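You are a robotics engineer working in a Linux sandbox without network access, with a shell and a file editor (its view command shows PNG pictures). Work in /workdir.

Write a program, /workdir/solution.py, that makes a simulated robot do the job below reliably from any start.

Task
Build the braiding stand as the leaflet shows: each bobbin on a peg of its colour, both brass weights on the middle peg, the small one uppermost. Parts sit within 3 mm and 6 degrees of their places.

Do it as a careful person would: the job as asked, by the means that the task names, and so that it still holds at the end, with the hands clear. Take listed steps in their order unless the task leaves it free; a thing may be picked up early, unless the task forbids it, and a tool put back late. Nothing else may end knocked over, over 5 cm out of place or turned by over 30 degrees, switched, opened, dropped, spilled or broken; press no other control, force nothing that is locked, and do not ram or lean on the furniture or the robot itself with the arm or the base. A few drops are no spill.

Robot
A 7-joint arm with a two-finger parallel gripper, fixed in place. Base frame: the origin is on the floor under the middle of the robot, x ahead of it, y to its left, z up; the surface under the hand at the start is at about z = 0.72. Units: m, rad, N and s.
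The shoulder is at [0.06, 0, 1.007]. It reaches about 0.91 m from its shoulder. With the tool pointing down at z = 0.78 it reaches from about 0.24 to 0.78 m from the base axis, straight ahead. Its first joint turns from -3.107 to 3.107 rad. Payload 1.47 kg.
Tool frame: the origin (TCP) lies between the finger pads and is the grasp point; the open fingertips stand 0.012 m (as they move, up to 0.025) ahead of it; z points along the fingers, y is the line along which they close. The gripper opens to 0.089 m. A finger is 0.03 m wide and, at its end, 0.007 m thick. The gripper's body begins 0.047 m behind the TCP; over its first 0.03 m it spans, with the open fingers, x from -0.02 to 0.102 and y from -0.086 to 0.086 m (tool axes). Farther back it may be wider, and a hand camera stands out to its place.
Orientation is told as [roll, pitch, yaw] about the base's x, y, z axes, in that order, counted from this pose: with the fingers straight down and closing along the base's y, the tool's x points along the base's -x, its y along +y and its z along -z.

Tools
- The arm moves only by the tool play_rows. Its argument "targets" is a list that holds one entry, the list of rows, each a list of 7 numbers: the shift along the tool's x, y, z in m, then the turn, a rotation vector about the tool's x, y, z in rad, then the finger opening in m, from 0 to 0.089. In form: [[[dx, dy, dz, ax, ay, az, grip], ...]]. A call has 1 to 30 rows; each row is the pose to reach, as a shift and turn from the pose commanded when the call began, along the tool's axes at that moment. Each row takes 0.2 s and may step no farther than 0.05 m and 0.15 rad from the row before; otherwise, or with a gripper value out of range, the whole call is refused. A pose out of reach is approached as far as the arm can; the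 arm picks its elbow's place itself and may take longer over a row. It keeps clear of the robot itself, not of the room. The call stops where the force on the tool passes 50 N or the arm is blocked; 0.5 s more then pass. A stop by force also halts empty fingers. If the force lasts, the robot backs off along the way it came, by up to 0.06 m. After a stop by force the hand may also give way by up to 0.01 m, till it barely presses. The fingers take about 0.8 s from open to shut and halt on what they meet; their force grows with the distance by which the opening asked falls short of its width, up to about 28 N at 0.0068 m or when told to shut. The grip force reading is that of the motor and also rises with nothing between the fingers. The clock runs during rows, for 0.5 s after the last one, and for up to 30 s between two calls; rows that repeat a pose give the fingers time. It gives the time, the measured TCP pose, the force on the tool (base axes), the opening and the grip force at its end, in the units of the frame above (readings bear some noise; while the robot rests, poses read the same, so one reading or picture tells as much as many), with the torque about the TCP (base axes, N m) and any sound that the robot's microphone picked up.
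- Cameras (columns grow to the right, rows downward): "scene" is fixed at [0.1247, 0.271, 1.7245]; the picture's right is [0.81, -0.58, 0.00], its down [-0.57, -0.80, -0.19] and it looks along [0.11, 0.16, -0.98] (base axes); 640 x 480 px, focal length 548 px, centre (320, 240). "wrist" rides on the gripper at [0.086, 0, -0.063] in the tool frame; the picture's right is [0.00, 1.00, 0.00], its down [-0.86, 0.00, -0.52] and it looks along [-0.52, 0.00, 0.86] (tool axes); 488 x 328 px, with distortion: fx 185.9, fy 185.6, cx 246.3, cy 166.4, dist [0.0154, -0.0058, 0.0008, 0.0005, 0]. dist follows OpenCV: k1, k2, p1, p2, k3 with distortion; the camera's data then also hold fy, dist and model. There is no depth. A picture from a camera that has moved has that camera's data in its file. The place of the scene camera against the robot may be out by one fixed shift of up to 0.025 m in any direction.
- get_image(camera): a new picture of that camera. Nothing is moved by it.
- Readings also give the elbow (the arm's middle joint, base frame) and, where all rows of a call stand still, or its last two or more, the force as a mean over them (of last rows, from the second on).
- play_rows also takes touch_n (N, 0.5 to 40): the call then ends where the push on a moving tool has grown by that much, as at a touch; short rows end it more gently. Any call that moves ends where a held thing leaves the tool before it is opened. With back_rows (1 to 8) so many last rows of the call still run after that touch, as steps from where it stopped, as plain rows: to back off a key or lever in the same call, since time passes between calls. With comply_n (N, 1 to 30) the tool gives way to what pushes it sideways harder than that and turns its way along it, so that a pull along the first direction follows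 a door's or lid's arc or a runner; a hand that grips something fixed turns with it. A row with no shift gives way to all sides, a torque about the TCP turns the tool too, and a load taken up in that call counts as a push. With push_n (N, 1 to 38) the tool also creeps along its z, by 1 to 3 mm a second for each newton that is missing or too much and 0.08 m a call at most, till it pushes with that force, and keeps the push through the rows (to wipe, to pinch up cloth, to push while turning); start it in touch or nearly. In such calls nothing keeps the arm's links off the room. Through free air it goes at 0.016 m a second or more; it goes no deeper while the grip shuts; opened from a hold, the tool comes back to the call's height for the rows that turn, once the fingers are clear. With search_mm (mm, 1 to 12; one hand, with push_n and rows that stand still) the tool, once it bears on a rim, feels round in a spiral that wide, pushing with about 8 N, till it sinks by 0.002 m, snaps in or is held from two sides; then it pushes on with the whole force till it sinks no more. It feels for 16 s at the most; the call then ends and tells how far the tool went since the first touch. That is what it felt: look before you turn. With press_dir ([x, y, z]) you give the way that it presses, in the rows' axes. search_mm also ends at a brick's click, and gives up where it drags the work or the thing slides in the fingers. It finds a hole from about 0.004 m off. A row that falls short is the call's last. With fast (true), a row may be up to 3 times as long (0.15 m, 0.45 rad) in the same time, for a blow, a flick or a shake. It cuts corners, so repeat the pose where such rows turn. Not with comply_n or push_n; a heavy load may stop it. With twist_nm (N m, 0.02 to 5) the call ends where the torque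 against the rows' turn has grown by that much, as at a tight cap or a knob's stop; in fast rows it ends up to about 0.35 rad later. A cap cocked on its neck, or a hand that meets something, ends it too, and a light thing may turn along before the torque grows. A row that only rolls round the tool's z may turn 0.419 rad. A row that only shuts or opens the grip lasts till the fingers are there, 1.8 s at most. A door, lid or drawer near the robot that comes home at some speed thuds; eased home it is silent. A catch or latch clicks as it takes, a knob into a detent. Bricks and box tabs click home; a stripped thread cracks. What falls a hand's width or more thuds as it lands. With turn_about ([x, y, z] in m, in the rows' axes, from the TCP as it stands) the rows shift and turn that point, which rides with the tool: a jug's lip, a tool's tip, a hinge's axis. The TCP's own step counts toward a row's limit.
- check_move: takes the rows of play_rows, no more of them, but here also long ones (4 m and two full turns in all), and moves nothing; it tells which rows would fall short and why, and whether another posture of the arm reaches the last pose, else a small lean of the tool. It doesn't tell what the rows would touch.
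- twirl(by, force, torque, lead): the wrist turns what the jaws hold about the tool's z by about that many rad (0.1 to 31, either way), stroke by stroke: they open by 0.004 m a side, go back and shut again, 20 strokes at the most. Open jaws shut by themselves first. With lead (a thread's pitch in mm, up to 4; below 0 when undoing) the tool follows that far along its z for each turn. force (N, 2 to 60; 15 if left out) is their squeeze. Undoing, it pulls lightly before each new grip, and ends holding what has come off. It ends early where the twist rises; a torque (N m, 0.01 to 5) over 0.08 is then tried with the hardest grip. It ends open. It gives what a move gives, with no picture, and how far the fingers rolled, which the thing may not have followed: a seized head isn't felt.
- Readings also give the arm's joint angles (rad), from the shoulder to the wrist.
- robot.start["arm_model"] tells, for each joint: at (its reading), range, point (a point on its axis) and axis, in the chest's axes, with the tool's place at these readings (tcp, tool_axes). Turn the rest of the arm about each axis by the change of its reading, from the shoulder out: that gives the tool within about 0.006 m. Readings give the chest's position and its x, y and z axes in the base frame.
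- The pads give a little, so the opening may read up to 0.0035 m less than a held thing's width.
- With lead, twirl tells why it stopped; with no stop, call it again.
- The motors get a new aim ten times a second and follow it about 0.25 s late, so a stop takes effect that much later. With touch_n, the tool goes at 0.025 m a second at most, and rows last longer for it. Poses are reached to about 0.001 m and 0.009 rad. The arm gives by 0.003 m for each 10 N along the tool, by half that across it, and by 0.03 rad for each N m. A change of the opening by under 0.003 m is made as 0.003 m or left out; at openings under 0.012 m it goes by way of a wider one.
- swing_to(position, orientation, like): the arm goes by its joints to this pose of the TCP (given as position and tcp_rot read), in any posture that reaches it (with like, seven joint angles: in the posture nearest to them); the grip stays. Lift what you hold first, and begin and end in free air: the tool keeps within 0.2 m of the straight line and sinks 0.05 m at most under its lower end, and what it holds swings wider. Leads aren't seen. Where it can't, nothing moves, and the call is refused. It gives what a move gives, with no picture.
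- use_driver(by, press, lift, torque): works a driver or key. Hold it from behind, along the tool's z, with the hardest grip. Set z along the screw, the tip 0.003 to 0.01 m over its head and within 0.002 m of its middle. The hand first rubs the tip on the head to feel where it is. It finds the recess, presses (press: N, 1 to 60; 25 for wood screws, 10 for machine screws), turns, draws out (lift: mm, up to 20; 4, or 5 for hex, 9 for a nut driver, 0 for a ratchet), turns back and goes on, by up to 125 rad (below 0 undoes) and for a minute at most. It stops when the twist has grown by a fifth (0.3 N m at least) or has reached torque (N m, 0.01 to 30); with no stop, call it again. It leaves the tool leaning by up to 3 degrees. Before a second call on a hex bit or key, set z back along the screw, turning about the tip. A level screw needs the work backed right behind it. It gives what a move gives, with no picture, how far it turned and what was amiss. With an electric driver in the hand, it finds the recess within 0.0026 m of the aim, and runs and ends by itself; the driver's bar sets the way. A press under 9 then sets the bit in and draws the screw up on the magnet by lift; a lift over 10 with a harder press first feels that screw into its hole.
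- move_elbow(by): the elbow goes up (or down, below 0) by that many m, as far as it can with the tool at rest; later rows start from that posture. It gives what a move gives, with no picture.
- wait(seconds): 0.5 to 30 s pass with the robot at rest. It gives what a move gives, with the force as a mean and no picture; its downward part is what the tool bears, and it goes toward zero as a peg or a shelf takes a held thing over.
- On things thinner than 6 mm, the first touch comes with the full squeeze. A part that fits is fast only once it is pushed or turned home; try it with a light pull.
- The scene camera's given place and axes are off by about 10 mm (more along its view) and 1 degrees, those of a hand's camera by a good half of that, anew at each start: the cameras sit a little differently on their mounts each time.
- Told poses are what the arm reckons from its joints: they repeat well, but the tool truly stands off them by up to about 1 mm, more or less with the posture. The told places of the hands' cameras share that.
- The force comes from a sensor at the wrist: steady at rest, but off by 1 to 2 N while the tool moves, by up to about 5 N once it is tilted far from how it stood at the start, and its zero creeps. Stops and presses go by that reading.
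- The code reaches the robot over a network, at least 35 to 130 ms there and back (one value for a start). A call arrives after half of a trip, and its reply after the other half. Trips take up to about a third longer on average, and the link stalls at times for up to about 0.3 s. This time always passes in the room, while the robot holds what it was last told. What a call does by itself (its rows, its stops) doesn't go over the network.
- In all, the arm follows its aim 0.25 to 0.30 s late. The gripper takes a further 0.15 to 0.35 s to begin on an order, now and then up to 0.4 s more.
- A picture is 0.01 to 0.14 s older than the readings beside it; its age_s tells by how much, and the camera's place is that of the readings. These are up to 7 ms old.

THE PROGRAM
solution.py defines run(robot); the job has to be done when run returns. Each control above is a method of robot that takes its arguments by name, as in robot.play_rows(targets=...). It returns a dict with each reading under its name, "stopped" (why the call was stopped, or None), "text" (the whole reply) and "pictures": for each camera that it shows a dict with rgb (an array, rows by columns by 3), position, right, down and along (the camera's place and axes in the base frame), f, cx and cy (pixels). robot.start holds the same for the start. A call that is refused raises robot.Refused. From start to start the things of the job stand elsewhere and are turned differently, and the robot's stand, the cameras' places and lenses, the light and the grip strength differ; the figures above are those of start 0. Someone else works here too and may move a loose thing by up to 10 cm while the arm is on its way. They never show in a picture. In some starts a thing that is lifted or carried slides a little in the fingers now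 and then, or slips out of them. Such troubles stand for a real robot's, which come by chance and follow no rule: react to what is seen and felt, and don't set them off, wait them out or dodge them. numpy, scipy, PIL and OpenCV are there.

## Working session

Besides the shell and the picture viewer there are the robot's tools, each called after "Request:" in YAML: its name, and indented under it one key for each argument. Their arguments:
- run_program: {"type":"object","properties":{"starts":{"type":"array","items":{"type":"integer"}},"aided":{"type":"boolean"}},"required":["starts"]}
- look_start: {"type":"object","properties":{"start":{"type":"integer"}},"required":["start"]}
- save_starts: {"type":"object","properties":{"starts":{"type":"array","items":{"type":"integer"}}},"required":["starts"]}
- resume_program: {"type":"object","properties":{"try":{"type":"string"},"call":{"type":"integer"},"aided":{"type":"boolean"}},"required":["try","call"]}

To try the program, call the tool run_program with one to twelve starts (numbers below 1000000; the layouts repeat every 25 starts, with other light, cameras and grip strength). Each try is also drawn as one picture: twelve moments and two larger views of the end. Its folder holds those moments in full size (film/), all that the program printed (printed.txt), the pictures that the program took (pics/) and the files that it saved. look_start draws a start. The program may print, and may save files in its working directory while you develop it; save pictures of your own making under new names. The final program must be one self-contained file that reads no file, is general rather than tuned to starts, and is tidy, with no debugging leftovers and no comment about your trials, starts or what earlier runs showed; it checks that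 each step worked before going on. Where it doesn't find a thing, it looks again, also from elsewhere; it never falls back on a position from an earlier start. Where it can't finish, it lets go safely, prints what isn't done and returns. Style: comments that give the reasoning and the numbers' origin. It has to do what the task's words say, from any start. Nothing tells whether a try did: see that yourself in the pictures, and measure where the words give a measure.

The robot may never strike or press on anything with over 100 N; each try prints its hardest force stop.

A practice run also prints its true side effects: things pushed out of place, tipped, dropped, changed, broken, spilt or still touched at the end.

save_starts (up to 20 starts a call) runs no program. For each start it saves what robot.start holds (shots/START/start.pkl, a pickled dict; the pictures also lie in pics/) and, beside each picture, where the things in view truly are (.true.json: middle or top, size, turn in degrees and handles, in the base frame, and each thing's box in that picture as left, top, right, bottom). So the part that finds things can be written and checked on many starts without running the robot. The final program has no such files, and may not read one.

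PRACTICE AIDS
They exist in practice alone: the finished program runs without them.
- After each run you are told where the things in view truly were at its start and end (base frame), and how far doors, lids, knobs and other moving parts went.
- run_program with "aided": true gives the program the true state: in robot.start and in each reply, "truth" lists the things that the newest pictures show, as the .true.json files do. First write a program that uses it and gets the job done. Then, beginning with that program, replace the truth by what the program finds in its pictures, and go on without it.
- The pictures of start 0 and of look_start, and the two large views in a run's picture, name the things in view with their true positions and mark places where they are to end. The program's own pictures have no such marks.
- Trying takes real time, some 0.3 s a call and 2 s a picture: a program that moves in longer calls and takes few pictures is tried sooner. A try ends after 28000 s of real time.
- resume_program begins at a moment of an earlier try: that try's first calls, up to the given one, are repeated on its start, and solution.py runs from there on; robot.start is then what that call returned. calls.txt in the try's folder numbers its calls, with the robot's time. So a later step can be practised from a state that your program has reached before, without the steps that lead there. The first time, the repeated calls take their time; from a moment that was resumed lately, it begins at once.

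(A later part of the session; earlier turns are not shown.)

```bash
cd /workdir && cat src/c2_find.py src/d_arm.py
```

```text
# ------------------------------------------------------------ finding things
# These only propose places, so their limits are low; `fit` has the last word.
# Wood is about 0.25 warmer than the table, and pale wood 0.6 lighter than a
# hole or the base (both as logarithms): scores are shares of those steps.

class Map:
    """A level square, cut into cells, onto which pictures are laid."""

    def __init__(self, centre, half, cell):
        self.cell, self.floor = cell, centre[2]
        steps = np.arange(-half, half + cell / 2, cell)
        self.x, self.y = np.meshgrid(centre[0] + steps, centre[1] + steps)

    def points(self, height):
        return np.dstack([self.x, self.y, np.full_like(self.x, self.floor + height)])

    def value(self, image, points):
        cells = (points[..., :2] - [self.x[0, 0], self.y[0, 0]]) / self.cell
        column, row = np.moveaxis(np.clip(cells.round().astype(int), 0, len(image) - 1), -1, 0)
        return image[row, column]

    def mean_colour(self, views, height):
        """At each cell, the mean of the pictures that show it, and their number."""
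        total, sights = np.zeros(self.x.shape + (3,), np.float32), np.zeros_like(self.x, np.float32)
        for view in views:
            colour, seen = view.at(view.log, self.points(height))
            total += colour * seen[..., None]
            sights += seen
        return total / np.maximum(sights, 1)[..., None], sights

    def moved(self, image, by):
        """At each cell, the image's value `by` farther on."""
        shift = np.float32([[1, 0, -by[0] / self.cell], [0, 1, -by[1] / self.cell]])
        return cv2.warpAffine(image, shift, image.shape[1::-1], borderMode=cv2.BORDER_REPLICATE)

    def ring_mean(self, image, seen, inner, outer):
        """Mean of what is in sight on a ring round each cell, and the share in sight."""
        steps = np.arange(-np.ceil(outer / self.cell), np.ceil(outer / self.cell) + 1) * self.cell
        radius = np.hypot(*np.meshgrid(steps, steps))
        kernel = np.float32((radius >= inner) & (radius <= outer))
        total, share = (cv2.filter2D(np.float32(part), -1, kernel / kernel.sum(), borderType=cv2.BORDER_CONSTANT)
                        for part in (image * seen, seen))
        return total / np.maximum(share, 1e-3), share

    def peaks(self, score, least, gap, count):
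        """The highest places of the score, at least `gap` apart."""
        score, found = score.copy(), []
        while len(found) < count and score.max() > least:
            best = np.unravel_index(score.argmax(), score.shape)
            found.append(np.array([self.x[best], self.y[best], self.floor]))
            score[np.hypot(self.x - self.x[best], self.y - self.y[best]) < gap] = 0
        return found


def spot_base(view, count=3):
    """Places of a warm square of the base's size, on cooler ground: likeliest first."""
    area = Map(at_height(view.camera.p, TABLE), 0.5, 0.004)
    warmth, seen = view.at(view.warmth, area.points(BASE.height))
    warmth = cv2.GaussianBlur(np.where(seen, warmth.clip(-0.2, 0.3), np.nan), (3, 3), 0)
    half, yaws, scores = BASE.half[0], np.radians(np.arange(0, 90, 4)), []
    for yaw in yaws:
        sides = []
        for axes in (turn((yaw + k * np.pi / 2) * UP) for k in range(4)):
            steps = [area.moved(warmth, axes @ [half - 0.007, y, 0]) - area.moved(warmth, axes @ [half + 0.009, y, 0])
                     for y in (-0.093, -0.07, 0, 0.07, 0.093)]  # between the coloured discs
            sides.append(np.nan_to_num(steps).clip(0, 0.3).mean(0))
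        scores.append(np.mean(sides, 0))
    best = np.argmax(scores, 0)
    return [Thing(BASE, Pose(point, turn(yaws[area.value(best, point)] * UP)))
            for point in area.peaks(np.max(scores, 0), 0.12, 0.03, count)]


def spot_discs(shape, views, area, count):
    """Places where pictures agree on a round face of that size with a dark hole.

    The face is warmer than the table, and paler than the base.
    """
    hole, scores, weights = TOP.bore if shape is TOP else BORE, [], []
    for view in views:
        points = area.points(shape.height)
        light, seen = view.at(view.log[..., 0], points)
        cue = view.at(view.warmth, points)[0] / 0.25 if area.floor < TABLE + 0.02 else light / 0.6
        face, share = area.ring_mean(cue, seen, hole + 0.002, shape.radius - 0.002)
        round_it = area.ring_mean(cue, seen, shape.radius + 0.002, shape.radius + 0.007)[0]
        in_hole, hole_share = area.ring_mean(light, seen, 0, 0.6 * hole)
        dark = area.ring_mean(light, seen, hole + 0.002, min(3 * hole, shape.radius))[0] - in_hole
        scores.append(np.sqrt(np.clip(face - round_it, 0, 1) * np.clip(dark / 0.6, 0, 1)))
        # Near, steep views count most.
        steep = (view.camera.p[2] - area.floor) / np.linalg.norm(points - view.camera.p, axis=-1)
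        weights.append((np.minimum(share, hole_share) > 0.6) * steep ** 3)
    score = np.sum(np.multiply(scores, weights), 0) / np.maximum(np.sum(weights, 0), 0.3)
    return [Thing(shape, Pose(point)) for point in area.peaks(score, 0.2, 1.5 * shape.radius, count)]


def spot_legs(views, area, count):
    """Places where pictures agree on an upright, warm bar of a leg's width."""
    total, weight = 0, 0
    for view in views:
        side = np.cross(UP, area.points(0) - view.camera.p)
        side *= 1.8 * LEG.radius / (np.linalg.norm(side, axis=-1, keepdims=True) + 1e-9)
        for z in np.linspace(0.03, 0.16, 8):
            (left, _), (middle, seen), (right, _) = (
                view.at(view.warmth, area.points(z) + k * side) for k in (-1, 0, 1))
            total = total + seen * np.clip((middle - (left + right) / 2) / 0.25, 0, 1)
            weight = weight + seen
    return [Thing(LEG, Pose(point)) for point in area.peaks(total / np.maximum(weight, 16), 0.2, 0.025, count)]


def spot_lying(shape, views, area, count, earlier=()):
    """Places where pictures agree on the pale wood along the upper side of a toppled part.

    What `earlier` pictures show there is taken off, so that only what is new counts.
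    """
    if shape is LEG:  # (paler, darker) points: a leg is paler than what is beside it
        pairs = [((x, 0), (x, y)) for x in (-0.05, -0.017, 0.017, 0.05) for y in (-0.018, 0.018)]
    else:  # and a bobbin's flanges are paler than its thread
        pairs = [((side * 0.0155, y), (side * 0.006, y)) for side in (-1, 1) for y in (-0.006, 0.006)]
    colour, sights = area.mean_colour(views, 1.8 * shape.radius)
    colour -= area.mean_colour(earlier, 1.8 * shape.radius)[0]
    yaws, scores = np.arange(0, np.pi, 0.1 if shape is LEG else 0.2), []
    for yaw in yaws:
        axes = turn(yaw * UP)[:2, :2]
        steps = [(area.moved(colour, axes @ pale) - area.moved(colour, axes @ dark)).max(-1) for pale, dark in pairs]
        scores.append(np.min(steps, 0) * (sights > 1))
    best, found = np.argmax(scores, 0), []
    for point in area.peaks(np.max(scores, 0), 0.1, 0.03, count):
        axis = level(yaws[area.value(best, point)])
        middle = Pose(point + shape.radius * UP, np.column_stack([-UP, np.cross(UP, axis), axis]))
        found.append(Thing(shape, middle @ Pose(-shape.half * UP), pivot=shape.half * UP))
    return found


def spot_leaflet(views, base, azimuth):
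    """The leaflet by its foot: a line of its width, white behind, beyond the base."""
    ahead, along = np.meshgrid(np.arange(0.11, 0.45, 0.003), np.arange(-0.5, 0.5, 0.003))
    best = (None, 0.25)
    for facing in azimuth + np.radians(np.arange(-45, 46, 2)):
        axes = turn(facing * UP)
        points = Pose(base.pose.p, axes).out(np.dstack([ahead, along, 0 * ahead]))
        total, count = 0, 0
        for view in views:
            light, seen = view.at(view.log[..., 0], points)
            both = seen & np.roll(seen, 2, 1) & np.roll(seen, -2, 1)
            total = total + both * np.clip(np.roll(light, -2, 1) - np.roll(light, 2, 1), 0, 0.7)
            count = count + both
        step = np.float32(total / np.maximum(count, 1))
        score = cv2.blur(step, (1, int(2 * LEAFLET.half[1] / 0.003)))[:, 2:-2]
        if score.max() > best[1]:
            foot = points[:, 2:-2][np.unravel_index(score.argmax(), score.shape)]
            face = Pose(foot, axes @ turn([0, LEAFLET_LEAN, 0]))
            best = (Thing(LEAFLET, face @ Pose([LEAFLET.half[0] - 0.005, 0, 0])), score.max())
    return best[0]


def colour_at(sights):
    """The hue at the points of these (view, points) pairs; None if all are out of sight."""
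    hues = [hue[seen] for hue, seen in (view.at(view.hue, points) for view, points in sights) if seen.any()]
    return np.median(np.vstack(hues), 0) if hues else None


def thread_colour(bobbin, views, others):
    """Read where the band of thread between the flanges shows widest; a narrow one blurs into the wood."""
    bands = []
    for view in views:
        eye = bobbin.pose.into(view.camera.p) - BOBBIN.half * UP
        out = np.hypot(*eye[:2]) - 0.015
        hidden = 0.002 * abs(eye[2]) / max(out, 1e-4)  # by the nearer flange
        pixels = (0.026 - hidden) * max(out, 0) * view.focal[0] / (eye @ eye)
        middle = BOBBIN.half[2] - np.sign(eye[2]) * hidden / 2
        points = bobbin.pose.out([0.015 * level(compass(eye) + a) + middle * UP for a in (-0.3, 0, 0.3)])
        if pixels > 3 and view.in_sight(points, set(others) - {bobbin}).all():
            bands.append((pixels, view, points))
    return colour_at((view, points) for _, view, points in sorted(bands, key=lambda band: -band[0])[:5])


def is_brass(weight, views):
    """Brass has far more green than blue in it, except where a glare bleaches it."""
    face = weight.pose.out(circle(0.6 * weight.shape.radius, weight.shape.height, 12)[0])
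    sights = [view.at(view.log, face) for view in views]
    colours = [np.median(colour[seen], 0) for colour, seen in sights if seen.any()]
    return any(green - blue > 0.4 for _, green, blue in colours)


class Clutter:
    """Whatever else covers the table, taken to be as high as a gear or a block."""

    HEIGHT = 0.035

    def __init__(self, views, base, known):
        self.area = Map(base.pose.p, 0.6, 0.003)
        points = self.area.points(0)
        hues, seen = map(np.array, zip(*(view.at(view.hue, points) for view in views)))
        near = np.linalg.norm(points - base.pose.p, axis=-1) < 0.25
        around = hues[seen & near & (base.distance(points) > 0.01)]
        table = np.median(around[around[:, 1] > around[:, 0]], 0)
        # A cell is bare if any picture shows the table's hue there.
        like = (np.linalg.norm(hues - table, axis=-1) < 0.13) & (hues[..., 1] > 0.45 * table[1])
        bare = (seen & like).any(0) | ~seen.any(0)
        for thing in known:
            bare |= thing.distance(self.area.points(0.01)) < 0.012
        covered = cv2.morphologyEx(np.uint8(~bare), cv2.MORPH_OPEN, np.ones((4, 4), np.uint8))
        self.gap = cv2.distanceTransform(1 - covered, cv2.DIST_L2, 3) * self.area.cell

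    def distance(self, points):
        return np.maximum(self.area.value(self.gap, points), points[..., 2] - TABLE - self.HEIGHT)


# ------------------------------------------------------------------- the arm

# The hand's measures follow the robot's description.
OPEN = 0.089  # widest opening
PAD = 0.015  # half a finger's width
FINGER = [(0, 0.007), (0.035, 0.013), (0.05, 0.025), (0.075, 0.04)]  # behind its tip: how thick
STRAIGHT_DOWN = np.diag([-1.0, 1.0, -1.0])  # tool axes at roll = pitch = yaw = 0
LOOK_DOWN = 0.54  # the camera's angle to the fingers: at this tilt it looks straight down


def tool_axes(heading, tilt):
    """Tool axes with the camera on the side `heading` and the fingers tilted that way."""
    x = np.cos(tilt) * level(heading) + np.sin(tilt) * UP
    z = np.sin(tilt) * level(heading) - np.cos(tilt) * UP
    return np.column_stack([x, np.cross(z, x), z])


def heading_of(axes):
    return compass(axes[:, 1]) + np.pi / 2


def tip_ahead(opening):
    """How far the fingertips stand ahead of the TCP.

    They ride on links of 0.055 m, which gives the stated 0.012 m when open
    and 0.025 m when nearly shut.
    """
    return np.sqrt(0.055 ** 2 - (opening / 2 - 0.009) ** 2) - 0.030


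def hand_balls(opening):
    """Balls (x, y, z, radius; tool axes) that fill the hand, its camera and the wrist."""
    tip, half = tip_ahead(opening), opening / 2
    balls = [(0.086, 0, -0.068, 0.02), (0.07, 0, -0.11, 0.012), (0, 0, -0.067, 0.02),
             (0, 0, -0.19, 0.045), (0, 0, -0.25, 0.06)]
    for side in (-1, 1):
        balls += [(x, side * (half + 0.002 + 0.17 * back), tip - back, 0.005)
                  for x in (-0.01, 0, 0.01) for back in (0.005, 0.017, 0.03)]
        balls += [(0, side * (half + 0.01), tip - 0.05, 0.016),
                  (0, side * max(half + 0.02, 0.04), tip - 0.08, 0.022),
                  (0, side * 0.025, -0.11, 0.04), (0, side * 0.025, -0.15, 0.04)]
    return np.array(balls)


class Arm:
    """Turns poses in the base frame into rows, and keeps the last readings."""

    def __init__(self, robot):
        self.robot = robot
        self.read(robot.start)
        self.aim = self.tool  # the pose last commanded
        self.grip = OPEN
        self.shoulder = np.add(robot.start["chest position"], robot.start["arm_model"]["point"][1])

    def read(self, reply):
        axes = Rotation.from_euler("xyz", reply["tcp_rot"]).as_matrix() @ STRAIGHT_DOWN
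        self.tool = Pose(reply["position"], axes)
        self.force = np.array(reply.get("mean force", reply["wrist_force"]), float)
        self.width = reply["gripper_width"]
        self.joints = np.array(reply["joint angles"])

    def rows(self, poses):
        steps = [self.aim.inverse() @ pose for pose in poses]
        return [[*s.p.tolist(), *Rotation.from_matrix(s.R).as_rotvec().tolist(), self.grip]
                for s in steps]

    def play(self, poses, touch=None):
        """Go through the poses, 30 to a call.

        With `touch` (N) it ends where it meets something, and returns whether
        it did.  Without, any stop is a trouble.
        """
        for first in range(0, len(poses), 30):
            part = poses[first:first + 30]
            reply = self.robot.play_rows(targets=[self.rows(part)], **({"touch_n": touch} if touch else {}))
            self.read(reply)
            stopped, short = reply["stopped"], any(key.startswith("out of reach") for key in reply)
            if not stopped and not short:
                self.aim = part[-1]
                continue
            # The commanded pose is now the measured one, or its foot on the rows' line.
            way = part[-1].p - self.aim.p
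            if stopped and "row's line" in stopped and way @ way > 0:
                self.aim = self.aim.shifted(way * ((self.tool.p - self.aim.p) @ way) / (way @ way))
            else:
                self.aim = self.tool
            if not stopped:
                raise OutOfReach("a pose is out of reach")
            if not touch:
                raise Trouble(stopped.split(";")[0])
            return True
        return False

    @staticmethod
    def line(start, goal, step=0.03):
        """Poses on a straight line, within the 0.05 m and 0.15 rad that a row may take."""
        spin = turn_between(start.R, goal.R)
        count = int(max(np.linalg.norm(goal.p - start.p) / step, np.linalg.norm(spin) / 0.13)) + 1
        return [Pose(start.p + (goal.p - start.p) * k, turn(spin * k) @ start.R)
                for k in np.arange(1, count + 1) / count]

    def shift(self, by, step=0.03, still=0, touch=None):
        """Shift the commanded pose; two or more still rows give a mean force."""
        goal = self.aim.shifted(by)
        return self.play(self.line(self.aim, goal, step) + [goal] * still, touch)

    def reach(self, goal, still=0):
        """Go straight to goal, making up for how far the tool stands off its aim."""
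        self.aim = self.tool
        self.play(self.line(self.aim, goal) + [goal] * still)

    def rise_to(self, z):
        """Straight up, as far as the arm can."""
        with suppress(OutOfReach):
            self.shift(max(0.0, z - self.tool.p[2]) * UP)

        self.grip = float(np.clip(opening, 0.0, OPEN))
        with suppress(OutOfReach):  # the fingers move all the same
            self.play([self.aim])

    def azimuth(self, point):
        return compass(point - self.shoulder)

    def radius(self, point):
        return apart(point, self.shoulder)

    def arc(self, start, goal, bulge=0.0):
        """Poses on an arc round the shoulder, which bulges outwards by that much.

        The last joint's angle is about azimuth less heading and ends at half a
        turn, so the heading is counted from the azimuth and never passes that.
        """
        def polar(pose):
            azimuth = self.azimuth(pose.p)
            twist = wrap(heading_of(pose.R) - azimuth)
            rest = turn_between(STRAIGHT_DOWN, turn((np.pi - heading_of(pose.R)) * UP) @ pose.R)
            return np.r_[self.radius(pose.p), azimuth, pose.p[2], twist, rest]

        a, b = polar(start), polar(goal)
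        if abs(a[3]) > 2 and a[3] * self.joints[6] > 0:
            a[3] -= 2 * np.pi * np.sign(a[3])
        d = b - a
        length = np.linalg.norm([abs(d[0]) + np.pi * abs(bulge), d[1] * (max(a[0], b[0]) + abs(bulge)), d[2]])
        count = int(max(length / 0.03, (abs(d[1] + d[3]) + np.linalg.norm(d[4:])) / 0.12)) + 1
        poses = []
        for share in np.arange(1, count + 1) / count:
            radius, azimuth, z, twist, *rest = a + d * share
            point = self.shoulder + (radius + bulge * np.sin(np.pi * share)) * level(azimuth)
            poses.append(Pose(at_height(point, z), turn((azimuth + twist - np.pi) * UP) @ turn(rest) @ STRAIGHT_DOWN))
        return poses

    def strain(self, tool):
        """A cost that passes 1 as the pose nears the arm's limits.

        By the arm's model, the last axis meets the wrist 0.247 m behind the TCP
        and 0.076 m beside its centre.  Upper arm and forearm are 0.298 m and
        0.351 m long, and the forearm's axis is 0.22 rad steeper than its line.
        """
        span = tool.p - 0.247 * tool.R[:, 2] - self.shoulder
        length, radius = np.linalg.norm(span), np.hypot(*span[:2])
        stretch = length - 0.076 * np.linalg.norm(np.cross(span / length, tool.R[:, 2]))
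        twist = abs(wrap(heading_of(tool.R) - compass(span)))
        # The wrist has to stay bent inwards or sideways: near straight, the arm
        # swings through to a mirrored posture, and the tool leaves its line.
        outwards, sideways, down = tool.R[:, 2] @ turn(compass(span) * UP) * [1, 1, -1]
        tilt = np.arctan2(outwards, down)
        x, z = radius - 0.076 * np.cos(tilt), span[2] - 0.076 * np.sin(tilt)
        cosine = (x * x + z * z + 0.351 ** 2 - 0.298 ** 2) / (2 * 0.351 * np.hypot(x, z))
        bend = np.arctan2(x, -z) - np.arccos(min(cosine, 1)) - 0.22 - tilt + 0.6 * abs(sideways)
        return (max(0, (stretch - 0.60) / 0.035) ** 4
                + max(0, (0.28 - radius) / 0.08) ** 4  # near its column the arm has to dodge itself
                + 0.04 * twist ** 2 + max(0, (twist - 2.2) / 0.3) ** 4
                + np.clip((0.25 - bend) / 0.15, 0, 2) ** 2)

    def wound_up(self):
        """Whether the wrist is bent the wrong way, or the shoulder has drifted round towards the column."""
        return self.joints[5] < -0.25 or abs(self.joints[0] - self.azimuth(self.tool.p)) > 2.0

    def unwind(self, hang):
        """Rise and swing to a plain posture, elbow up; what is held hangs that far under the TCP."""
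        azimuth = self.azimuth(self.tool.p)
        clear = TABLE + 0.26 + hang  # the stand's 0.2 m, and the swing may sink by 0.05 m
        point = at_height(self.shoulder + 0.45 * level(azimuth), clear + 0.1)
        self.rise_to(clear + 0.01)
        with suppress(OutOfReach):
            self.reach(Pose(point, self.tool.R))
        if self.tool.p[2] < clear:
            raise Trouble("the arm can't rise")
        angles = Rotation.from_matrix(tool_axes(azimuth, LOOK_DOWN) @ STRAIGHT_DOWN.T).as_euler("xyz")
        self.read(self.robot.swing_to(position=point.tolist(), orientation=angles.tolist(),
                                      like=[float(azimuth), -0.5, 0, 2.3, 0, 0.8, 0]))
        self.aim = self.tool
```

```bash
cd /workdir && cat src/e_scene.py; cat src/z_dev.py src/z_inject.py src/z_slide.py; cat t44.py t47.py t48.py
```

```text
# ------------------------------------------------------- the stand and its grips

GAPE, LET_GO = 0.018, 0.012  # how much wider than a part the fingers open to take it, and to leave it


@dataclass(eq=False)
class Place:
    """Where a part belongs, in the base's frame; its fit begins `lead` higher."""
    shape: Turned
    at: np.ndarray
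    lead: float
    colour: np.ndarray = None
    filled: bool = False

    def suits(self, part):
        """The discs' hues are 0.8 rad or more apart, or else the same."""
        return self.colour is None or angle_between(self.colour, part.colour) < 0.3


def places_in_order():
    face = BASE.height * UP
    return ([Place(LARGE, face, MIDDLE_PEG_HEIGHT),
             Place(SMALL, face + LARGE.height * UP, MIDDLE_PEG_HEIGHT - LARGE.height)]
            + [Place(BOBBIN, face + at, PEG_HEIGHT) for at in PEGS]
            + [Place(LEG, face + at - TENON * UP, TENON) for at in SOCKETS]
            + [Place(TOP, face + (LEG.height - 2 * TENON) * UP, TENON)])


def alike(pose, shape):
    """The poses in which the shape looks the same as in this one."""
    count = 4 if shape in (BASE, TOP) else 36
    return [pose @ Pose(np.zeros(3), turn(2 * np.pi * k / count * UP)) for k in range(count)]


def grip_width(shape):
    """The top is held by its wall; one finger then rests with both edges in its middle hole."""
    if shape is TOP:
        return TOP.radius - np.sqrt(TOP.bore ** 2 - PAD ** 2)
    return 2 * shape.radius


def most_slide(shape):
    """How far a part can slide down and still be held: its height, or a leg's tenon and the pads under it."""
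    return min(shape.height, TENON + 0.027)


def grips(shape):
    """Ways to hold a standing part: (the tool's pose in the part's frame, a cost)."""
    width = grip_width(shape)
    tip = tip_ahead(width)
    if shape is TOP:  # midway between two holes, the fingertips 2 mm short of its underside
        return [(Pose([0, side * (TOP.radius - width / 2), 0.002 + tip], tool_axes(0, 0)), 0.0) for side in (-1, 1)]
    found = []
    # About 0.4 rad of tilt lets the camera look down on both part and place;
    # more gives reach, less gives room.
    for tilt in (0.1, 0.25, 0.4, 0.55, 0.7, 0.85, 1.0):
        axes = tool_axes(0, tilt)
        if shape is LEG:  # just under the upper tenon
            point = (LEG.height - TENON - 0.003) * UP
        else:  # as deep as can be: the pads' lowest corner 1.5 mm over the underside
            point = [-0.006 if shape is BOBBIN else -0.010, 0, 0.0015] - axes @ [-PAD, 0, tip]
        found.append((Pose(point, axes), 4 * (tilt - 0.36) ** 2))
    return found


def righting_grips(shape):
    """Ways to hold a toppled part so that a quarter turn of the hand sets it upright.

    One corner of the pads is 1.5 mm over the table when the part lies, and the
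    other is 1.5 mm over the part's underside when it stands.
    """
    tip, found = tip_ahead(grip_width(shape)), []
    for tilt in (1.05, 1.15, 1.25, -0.5):  # the last for parts that are far away
        axes, side = tool_axes(0, tilt), np.sign(tilt)
        along = LEG.height - TENON - 0.015 if shape is LEG else 0.0015 + 2 * PAD * np.sin(abs(tilt))
        corner = [side * (shape.radius - 0.0015), 0, along]
        found.append((Pose(corner - axes @ [side * PAD, 0, tip], axes), abs(tilt - 1.15)))
    return found


def lying(shape):
    """The pose of such a part that lies on the origin, its axis along x."""
    return Pose([-shape.half[2], 0, shape.radius], [[0, 0, 1], [0, -1, 0], [1, 0, 0]])


def carrying_grips(shape):
    """Ways to hold a toppled part that is to stay lying: anywhere along it, or a bobbin by its ends.

    For reach, the hand may tilt along the part or roll round it; the lowest
    corner of the open fingers is 1.5 mm over the table.
    """
    tip, found = tip_ahead(grip_width(shape)), []
    leans = ((0.35, 0), (0, 0), (-0.35, 0), (0, 0.2), (0, -0.2))
    for along, (tilt, roll) in itertools.product((-1, -0.5, 0, 0.5, 1), leans):
        axes = tool_axes(0, tilt) @ turn([roll, 0, 0])
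        corner = abs(axes[2, :2]) @ [PAD, shape.radius + GAPE / 2 + FINGER[0][1]]
        depth = (shape.radius - 0.0015 - corner) / -axes[2, 2]  # of the tips, past its axis
        middle = [along * (0.06 if shape is LEG else 0.02), 0, shape.radius]
        cost = 0.2 * abs(along) + 0.3 * abs(tilt - 0.35) + abs(roll)
        found.append((Pose(middle - (tip - depth) * axes[:, 2], axes), cost))
    if shape is BOBBIN:
        found += [(Pose(np.zeros(3), turn(np.pi / 2 * UP)) @ grip, cost) for grip, cost in grips(BOBBIN)]
    return [(lying(shape).inverse() @ grip, cost) for grip, cost in found]


def presentations(part, grip):
    """The poses of the part that look like its own and that the grip suits."""
    if not part.lies():
        return alike(part.pose, part.shape)
    middle = Pose(part.middle(), part.pose.R)
    poses = [middle @ Pose(np.zeros(3), np.diag(flip)) @ Pose(-part.shape.half * UP)
             for flip in ((1, 1, 1), (1, -1, -1), (-1, 1, -1), (-1, -1, 1))]
    return [pose for pose in poses if pose.R[2, 0] * grip.R[0, 2] < 0]  # the fingers come from above


def part_balls(shape, sliding=False):
    """Balls (x, y, z, radius; its own axes) that fill a part, and the room that a `sliding` leg may take."""
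    if shape is TOP:
        return np.column_stack([circle(TOP.radius - 0.009, 0.009, 24)[0], np.full(24, 0.009)])
    if shape is LEG:
        heights = np.linspace(LEG.radius - most_slide(LEG) * sliding, LEG.height - LEG.radius, 15)
        return np.array([(0, 0, z, LEG.radius) for z in heights])
    return np.column_stack([circle(shape.radius - 0.006, 0.006, 8)[0], np.full(8, 0.006)])


class Scene:
    """What is known to stand on the table."""

    def __init__(self):
        self.base, self.leaflet, self.clutter = None, None, None
        self.places, self.loose = places_in_order(), []
        self.first_views = []  # of the table before anything was touched
        self.vacated = []  # points of the table that parts were taken from

    def seat(self, place):
        return self.base.pose @ Pose(place.at)

    def built(self):
        """The base, its pegs and the parts that are on it."""
        face = self.base.pose @ Pose(BASE.height * UP)
        return ([self.base, Thing(MIDDLE_PEG, face)] + [Thing(PEG, face @ Pose(at)) for at in PEGS]
                + [Thing(place.shape, self.seat(place)) for place in self.places if place.filled])

    def things(self):
        return self.built() + self.loose if self.base else []

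    def crowding(self, tools, balls, but=None, margin=0.02):
        """A cost for each tool pose: 1 for each thing that the balls graze, steeply more within."""
        centres = np.array([tool.out(balls[:, :3]) for tool in tools])
        gaps = [(thing.distance(centres) - balls[:, 3]).min(1)
                for thing in self.things() + [self.leaflet] if thing and thing is not but]
        bulky = balls[:, 3] > 0.01  # the fingertips are meant to come near the table
        gaps.append((centres[..., 2] - balls[:, 3] - TABLE + margin * ~bulky).min(1))
        cost = (np.maximum(0, 1 - np.array(gaps) / margin) ** 2 + np.maximum(0, np.array(gaps) / -0.001)).sum(0)
        if self.clutter:  # known only roughly, so it counts less
            cost += 0.5 * np.maximum(0, 1 - (self.clutter.distance(centres) - balls[:, 3]).min(1) / 0.01) ** 2
        return cost

    def pattern(self):
        """A copy of the base that looks as it does by now."""
        bobbins = [place.at for place in self.places if place.filled and place.shape is BOBBIN]
        return Thing(Board(bobbins), self.base.pose)

    def follow_base(self, views, held=None, rough=False):
        """Fit the base anew, as it is loose; returns how well it is borne out."""
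        base = self.pattern()
        spread = np.array([0.003, 0.003, 0, 0, 0, 0.02]) * (4 if rough else 1)
        share = fit(base, views, spread, self.things()[1:] + [held] * bool(held), (7, 5) * rough + (4, 2.5, 1.5, 1.5))
        if share > 0.45:
            self.base.pose = base.pose
        return share

    def follow_legs(self, view, held):
        """Shift the stand's pose to where the legs' upper ends are seen."""
        things, shifts = self.built(), []
        for leg in (thing for thing in things if thing.shape is LEG):
            end = leg.pose.out(LEG.height * UP)
            if fit(leg, [view], [0.001, 0.001, 0, 0.005, 0.005, 0], things + [held]) > 0.5:
                shifts.append(leg.pose.out(LEG.height * UP) - end)
        if len(shifts) > 1:
            self.base.pose = self.base.pose.shifted(np.mean(shifts, 0) * [1, 1, 0])

    def sits(self, shape, views, seat):
        """Whether the pictures show such a part within 2.5 mm of that seat."""
        part = Thing(shape, seat)
        # Only the top is large enough for its height to be told from one picture.
        spread = [0.002, 0.002, 0.003, 0.02, 0.02, 0.02] if shape is TOP else [0.002, 0.002, 0, 0, 0, 0]
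        share = fit(part, views, spread, self.built())
        return share > 0.42 and np.linalg.norm(part.pose.p - seat.p) < 0.0025 and part.pose.lean() < 0.04

    def free(self, shape=None):
        return [place for place in self.places if not place.filled and shape in (None, place.shape)]

    def name_colour(self, bobbin, views):
        """Give it the hue of the disc that its thread is most like; returns whether the thread shows."""
        seen = thread_colour(bobbin, views, self.things())
        if seen is not None:  # stray light shifts a strong hue less than a weak one
            bobbin.colour = min((place.colour for place in self.places if place.shape is BOBBIN),
                                key=lambda disc: angle_between(disc, seen) * np.linalg.norm(disc))
        return seen is not None

    def guesses(self, shape, views):
        """Batches of poses in which the shape may show: as laid out, then as a fall may leave it."""
        def around(height, half, cell):
            return Map(self.base.pose.p + height * UP, half, cell)

        if shape is TOP:  # on its block; leaning on the stand; on the bobbins; on the legs' ends
            for height, half in ((0.012, 0.54), (0.04, 0.3), (0.06, 0.2), (0.187, 0.12)):
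                yield spot_discs(TOP, views, around(height, half, 0.004), 3)
        elif shape is LEG:  # 8 mm up in their block; on the table; across a block or the stand
            yield spot_legs(views, around(0.008, 0.48, 0.003), 12)
            for height in (0, BASE.height, BASE.height + BOBBIN.height):
                yield spot_lying(LEG, views, around(height, 0.48, 0.003), 5, self.first_views)
        else:  # on the table or on the base
            for height, half, count in ((0, 0.54, 40), (BASE.height, 0.11, 14)):
                yield spot_discs(shape, views, around(height, half, 0.0015), count)
                if shape is BOBBIN:
                    yield spot_lying(BOBBIN, views, around(height, half, 0.002), count)

    def weigh(self, part, views, others):
        """Fit a guess; returns the share of its outline that is borne out, less any doubts."""
        share = locate(part, views, others, rough=True)
        if part.shape in (LARGE, SMALL) and not is_brass(part, views):
            return 0.0
        # What showed before anything could fall is no toppled part.  A bobbin may lie
        # where it stood, though, and then some of its outline was there.
        if part.lies() and share > 0.4:
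            if locate(replace(part), self.first_views, ()) > share * (0.75 if part.shape is BOBBIN else 0.5):
                return 0.0
        # The kit is laid out round its base; farther off lie other kits.
        return share - 0.5 * max(0.0, apart(part.pose.p, self.base.pose.p) - 0.45)

    def take_stock(self, views):
        """Find the parts that are still needed."""
        self.loose = []
        for shape in (TOP, LEG, BOBBIN, LARGE, SMALL):
            wanted, others, found, best = len(self.free(shape)), self.things(), [], []
            for batch in self.guesses(shape, views) if wanted else ():
                for part in batch:
                    # No part lies within another, but a bobbin may have fallen over a peg, and the
                    # top over a leg.  (A yellow disc with its peg would pass for a weight.)
                    if shape is TOP or all(other.distance(part.middle()) > 0.003
                                           for other in others if (shape, other.shape) != (BOBBIN, PEG)):
                        found.append((self.weigh(part, views, others), part))
                best = distinct(found)[:wanted]
                if not self.first_views or sum(share > 0.55 for share, _ in best) == wanted:
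                    break
            # Standing legs hide each other and a lying bobbin has weak edges, so less of them has to show.
            self.loose += [part for share, part in best if share > (0.4 if (shape is LEG) != part.lies() else 0.5)]
        self.loose = [part for part in self.loose if part.shape is not BOBBIN or self.name_colour(part, views)]
        self.clutter = Clutter(views, self.base, self.things())


def distinct(found):
    """The (share, part) pairs, best first, without those that lie within a better one."""
    kept = []
    for share, part in sorted(found, key=lambda pair: -pair[0]):
        if all(other.distance(part.middle()) > 0.003 and apart(other.middle(), part.middle()) > other.shape.radius
               for _, other in kept):
            kept.append((share, part))
    return kept


def locate(part, views, others, within=0.004, rough=False):
    """Fit a loose part; returns how well it is borne out.

    One picture tells no height, so that is only left free for a rough guess,
    which is fitted to several.
    """
    if part.shape is TOP:  # it may lie aslant, half off its block
        if rough:
            search(part, views, [0.006, 0.006, 0.012, 0.3, 0.3, 0], others, count=4000)
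            search(part, views, [0.003, 0.003, 0.003, 0.06, 0.06, 0], others)
            search(part, views, [0, 0, 0, 0, 0, np.pi / 4], others, count=100)
        spread = [0.005, 0.005, 0.005, 0.1, 0.1, 0.05] if rough else [0.002, 0.002, 0.001, 0.015, 0.015, 0.02]
        return fit(part, views, spread, others, (6, 4, 2.5, 1.5))
    if not part.lies():
        search(part, views, [within, within, 0, 0, 0, 0], others, count=300)
        return fit(part, views, [0.003, 0.003, 0, 0, 0, 0], others, (3, 2, 1.5))
    if part.shape is BOBBIN:
        search(part, views, [0, 0.012 if rough else within, within, 0.25, 0, 0], others, count=2500)
        return fit(part, views, [0, 0.003, 0.003, 0.1, 0, 0], others, (3, 2, 1.5))
    if rough:  # a leg may rest with one end on something
        search(part, views, [0.012, 0.006, 0.035, 0.08, 0.3, 0], others, count=6000)
    search(part, views, [0.003 * rough, within, 0.02 if rough else within, 0.03, 0.04 * rough, 0], others)
    return fit(part, views, [0.004 * rough, 0.003, 0.004, 0.03, 0.05 * rough, 0], others, (3, 2, 1.5))


# ---- dev logging tail
import pickle as _pk, traceback as _tb, sys as _sys
_LOG=[]; _TXT=[]; _S={}
def _say(*a): _TXT.append('%6.1f '%_S.get('t',0)+' '.join(str(x) for x in a))
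def _mm(v): return np.round(np.asarray(v)*1e3,1).tolist()
class _Proxy:
    def __init__(s,r): s._r=r; s.start=r.start; s.Refused=r.Refused; s.n=0
    def __getattr__(s,n):
        f=getattr(s._r,n)
        def g(**k):
            d=f(**k); s.n+=1; _S['t']=d.get('time',_S.get('t',0))
            who='<'.join(x.name for x in reversed(_tb.extract_stack()[-6:-1]) if not x.name.startswith('_') and x.name not in('play','g','go','run','build','<listcomp>'))
            if n=='get_image':
                j=_S['job']; _S['truth']=d.get('truth')
                _LOG.append(dict(tag=who,pic=d['pictures']['wrist'],p=j.arm.tool.p,R=j.arm.tool.R,w=j.arm.width,truth=d.get('truth'),mount=j.mount.copy(),call=s.n,
                  held=j.held and (j.held.shape.name,j.held.pose.p,j.held.pose.R),base=j.scene.base and (j.scene.base.pose.p,j.scene.base.pose.R),filled=[p.filled for p in j.scene.places],loose=[(t.shape.name,t.pose.p,t.pose.R) for t in j.scene.loose]))
                _say('#%d PIC %d'%(s.n,len(_LOG)-1),who)
                if j.held and d.get('truth'):
                    nm={'large weight':'large','small weight':'small','leg':' leg'}.get(j.held.shape.name,j.held.shape.name); c=j.in_hand().out(UP*j.held.shape.height/2)
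                    ts=[t for t in d['truth'] if nm in t['name']]
                    if ts: t=min(ts,key=lambda t:np.linalg.norm(t['centre']-c)); _say('     true held - believed',_mm(t['centre']-c),'tilt',t['tilt'],t['name'])
            elif 'position' in d:
                _say('#%d'%s.n,n if n!='play_rows' else len(k['targets'][0]),who,_mm(d['position']),'F',np.round(d.get('mean force',d['wrist_force']),1).tolist(),'w',round(d['gripper_width']*1e3,1),('q '+str(np.round(d['joint angles'],1).tolist())) if 'travel' in who or n!='play_rows' else 'q6 %.2f'%d['joint angles'][5],*[str(v)[:80] for kk,v in d.items() if kk.startswith('out of')],('STOP '+d['stopped'][:70]) if d['stopped'] else '',[v for kk,v in d.items() if 'sound' in kk] or '')
            return d
        return g
_fit=fit
def fit(thing,views,*a,**k):
    p=thing.pose; r=_fit(thing,views,*a,**k); who=_sys._getframe(1).f_code.co_name
    if len(views)==1 or thing.shape.name=="base": _say('     fit',thing.shape.name,who,round(r,2),'moved',_mm(thing.pose.p-p.p),'turn',_mm(turn_between(p.R,thing.pose.R)))
    return r
_ts=Scene.take_stock
def _take(s,*a,**k):
    r=_ts(s,*a,**k); _say('STOCK',[(t.shape.name[:3]+'L'*int(t.lies()),*np.round(t.middle(),3).tolist()[:2+int(t.lies())]) for t in s.loose]); return r
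Scene.take_stock=_take
_pick=Job.pick
def _pk2(s,part,*a): _say('==== PICK',part.shape.name,_mm(part.pose.p),'r',round(s.arm.radius(part.pose.p),2)); return _pick(s,part,*a)
Job.pick=_pk2
_ph=Job.press_home
def _ph2(s,seat,*a):
    _say('  == PRESS seat',_mm(seat.p),'tilt',round(np.pi-s.arm.tool.lean(),2),'twist',round(wrap(heading_of(s.arm.tool.R)-s.arm.azimuth(s.arm.tool.p)),2)); n=s.robot.n
    r=_ph(s,seat,*a); _say('  == HOME',r,s.held.shape.name,'calls',s.robot.n-n,'off',_mm(s.in_hand().p-seat.p)); return r
Job.press_home=_ph2
_mh=Job.measure_held
def _mh2(s,*a):
    h=s.held.pose; r=_mh(s,*a); d=h.inverse()@s.held.pose; _say('     held change',_mm(d.out(s.held.pivot)-s.held.pivot),_mm(Rotation.from_matrix(d.R).as_rotvec())); return r
Job.measure_held=_mh2
import time as _time
_T0=_time.time()
_init=Job.__init__
def _init2(s,r): _init(s,r); _S['job']=s
Job.__init__=_init2
_print=print
def print(*a): _say('PRINT',*a); _print(str(a[0])[:110])
_run=run
def run(robot):
    try: _run(_Proxy(robot))
    except Exception: _say(_tb.format_exc()); _print(_tb.format_exc()[-600:])
    finally:
        _say('REAL',round(_time.time()-_T0),'CPU',round(_time.process_time()))
        open('dev.txt','w').write('\n'.join(_TXT)+'\n'); _pk.dump(_LOG,open('log.pkl','wb'))

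# ---- dev fault injection
PATIENCE=5
_rng=np.random.default_rng(); _done=set(); _drop=[None]
_play=Arm.play
def _play2(s,poses,touch=None):
    if _drop[0] and len(poses)>8:
        k=int(len(poses)*_drop[0]); _drop[0]=None
        _play(s,poses[:k]); s.set_grip(s.width+.02); _play(s,[s.aim]*3); s.set_grip(0); raise Trouble('INJECTED drop')
    return _play(s,poses,touch)
Arm.play=_play2
_put=Job.put
def _put2(s,place):
    n=sum(p.filled for p in s.scene.places)
    if n in INJECT and n not in _done: _done.add(n); _drop[0]=_rng.uniform(*INJECT[n])
    _put(s,place)
    if n==DRAG:
        a=s.arm; b=s.scene.base.pose.p; az=a.azimuth(b); R=tool_axes(az+1.0,.2); a.grip=.045
        s.go(Pose(at_height(b,.84),R)); a.reach(Pose(at_height(b,.778),R)); a.set_grip(0)
        a.play(a.line(a.aim,Pose(a.aim.p-.035*level(az),turn(.15*UP)@a.aim.R),.004)); a.set_grip(.045); a.rise_to(.88)
Job.put=_put2
INJECT={4:(.7,.9),11:(.2,.7),14:(.3,.9)}; DRAG=7
PATIENCE=7
INJECT={2:(.1,.9),9:(.1,.9),10:(.05,.9),13:(.05,.9),14:(.1,.9)}; DRAG=-1

# ---- dev slide injection
PATIENCE=6
_rng=np.random.default_rng(); _done=set(); _shift=Arm.shift
SL={1:(.003,.007),3:(.006,.016),6:(.016,.028),10:(.036,.043),11:(.024,.034),12:(.008,.022),14:(.004,.009)}
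def _shift2(s,by,*a,**k):
    j=_S['job']; n=sum(p.filled for p in j.scene.places)
    if j.held and np.allclose(by,.045*UP) and n in SL and n not in _done:
        _done.add(n); d=_rng.uniform(*SL[n]); _say('PRINT INJECT slide',j.held.shape.name,round(d*1e3))
        s.set_grip(s.width+.008); _shift(s,d*UP,step=.012); s.set_grip(0); by=by-d*UP
    return _shift(s,by,*a,**k)
Arm.shift=_shift2
from show import *
import types
D=pickle.load(open('held.pkl','rb')); E=[]
t0=time.time()
for o in D:
    l=o['l']
    if o['run']=='024_start74' and o['odd']: continue
    v=View(l['pic'],Pose(l['p'],l['R']),l['w'],l['mount']); sh=SH[l['held'][0]]; hold=Pose(*l['held'][1:])
    j=Job.__new__(Job); j.arm=types.SimpleNamespace(tool=v.tool,width=l['w']); j.held=Thing(sh,hold,pivot=hold.into([0,0,.01]))
    e0=j.in_hand().out(sh.half*UP)-o['t']['centre']
    try: p=j.measure_held(v)
    except Trouble as t: print(o['run'],o['i'],t,np.round(e0*1e3)); continue
    e=p.middle()-o['t']['centre']; tl=np.degrees(p.pose.lean()); T=min(o['t']['tilt'],180-o['t']['tilt'])
    E.append((sh.name,abs(e[2]),np.hypot(*e[:2])))
    if abs(e[2])>.0028 or abs(e0[2])>.003 or abs(tl-T)>2.2: print(o['run'][1:3],o['run'][9:],o['i'],sh.name,'z %.0f -> %.0f xy %.0f tilt %d/%d'%(e0[2]*1e3,e[2]*1e3,np.hypot(*e[:2])*1e3,tl,T))
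print((time.time()-t0)/len(D))
for n in SH: a=np.array([e[1:] for e in E if e[0]==n])*1e3; print(n,np.percentile(a,[50,95],axis=0).round(1).tolist())
from show import *
import copy
D=[o for f in ('held.pkl','held2.pkl') for o in pickle.load(open(f,'rb')) if o['l']['held'][0]=='leg' and o['first']]
def variant(idx):
    s=copy.deepcopy(LEG)
    for i in idx: s.corners[[i,-1-i]]=True
    return s
def endshare(p,v,tol):
    pts,tg=v.outline(p); m=pts[:,2]>LEG.height-TENON-.001
    if m.sum()<3: return 0,0
    P=p.pose.out(pts[m]); e,n,f=v.edges(P,tg[m]@p.pose.R.T,tol+.5)
    return (f&(abs(((e-v.project(P))*n).sum(1))<tol)).sum(),m.sum()
A={}
for name,idx in (('0',()),('3',(3,)),('13',(1,3)),('03',(0,3)),('013',(0,1,3))):
    sh=variant(idx); A[name]=[]
    for o in D:
        l=o['l']; v=View(l['pic'],Pose(l['p'],l['R']),l['w'],l['mount']); h=held_of(l); h.shape=sh; out=[]
        slides=np.arange(-5,11.25)*.004; over=h.pose.into(v.tool.p)[2]+slides-(LEG.height-TENON)
        for off in slides[over<.028 if l['w']>.015 else over>.014]:
            p=replace(h,pose=h.pose.shifted(-off*UP)); s=fit(p,[v],[.002,.001,.002,.005,.015,0])
            out.append((off,(p.middle()-o['t']['centre'])[2],s,*endshare(p,v,1.)))
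        A[name].append(np.array(out))
pickle.dump((D,A),open('held_l.pkl','wb'))
from show import *
D,A=pickle.load(open('held_l.pkl','rb')); print(len(D))
for name in A:
  for rn,rule in (('share',lambda a:a[:,2]),('end',lambda a:a[:,3]/np.maximum(a[:,4],12)),('both',lambda a:a[:,2]+.5*a[:,3]/np.maximum(a[:,4],12))):
    for c,b in ((.06,1),(.06,4),(.12,4)):
        bad=[]
        for o,a in zip(D,A[name]):
            k=np.argmax(rule(a)-c*(a[:,0]!=0)-b*abs(a[:,0]))
            if abs(a[k,1])>.004: bad.append(('!' if a[k,0] else '')+'%d'%(a[k,1]*1e3)+'s'*(np.pi-Pose(o['l']['p'],o['l']['R']).lean()>.9))
        print(name,rn,c,b,len(bad),' '.join(bad))
```

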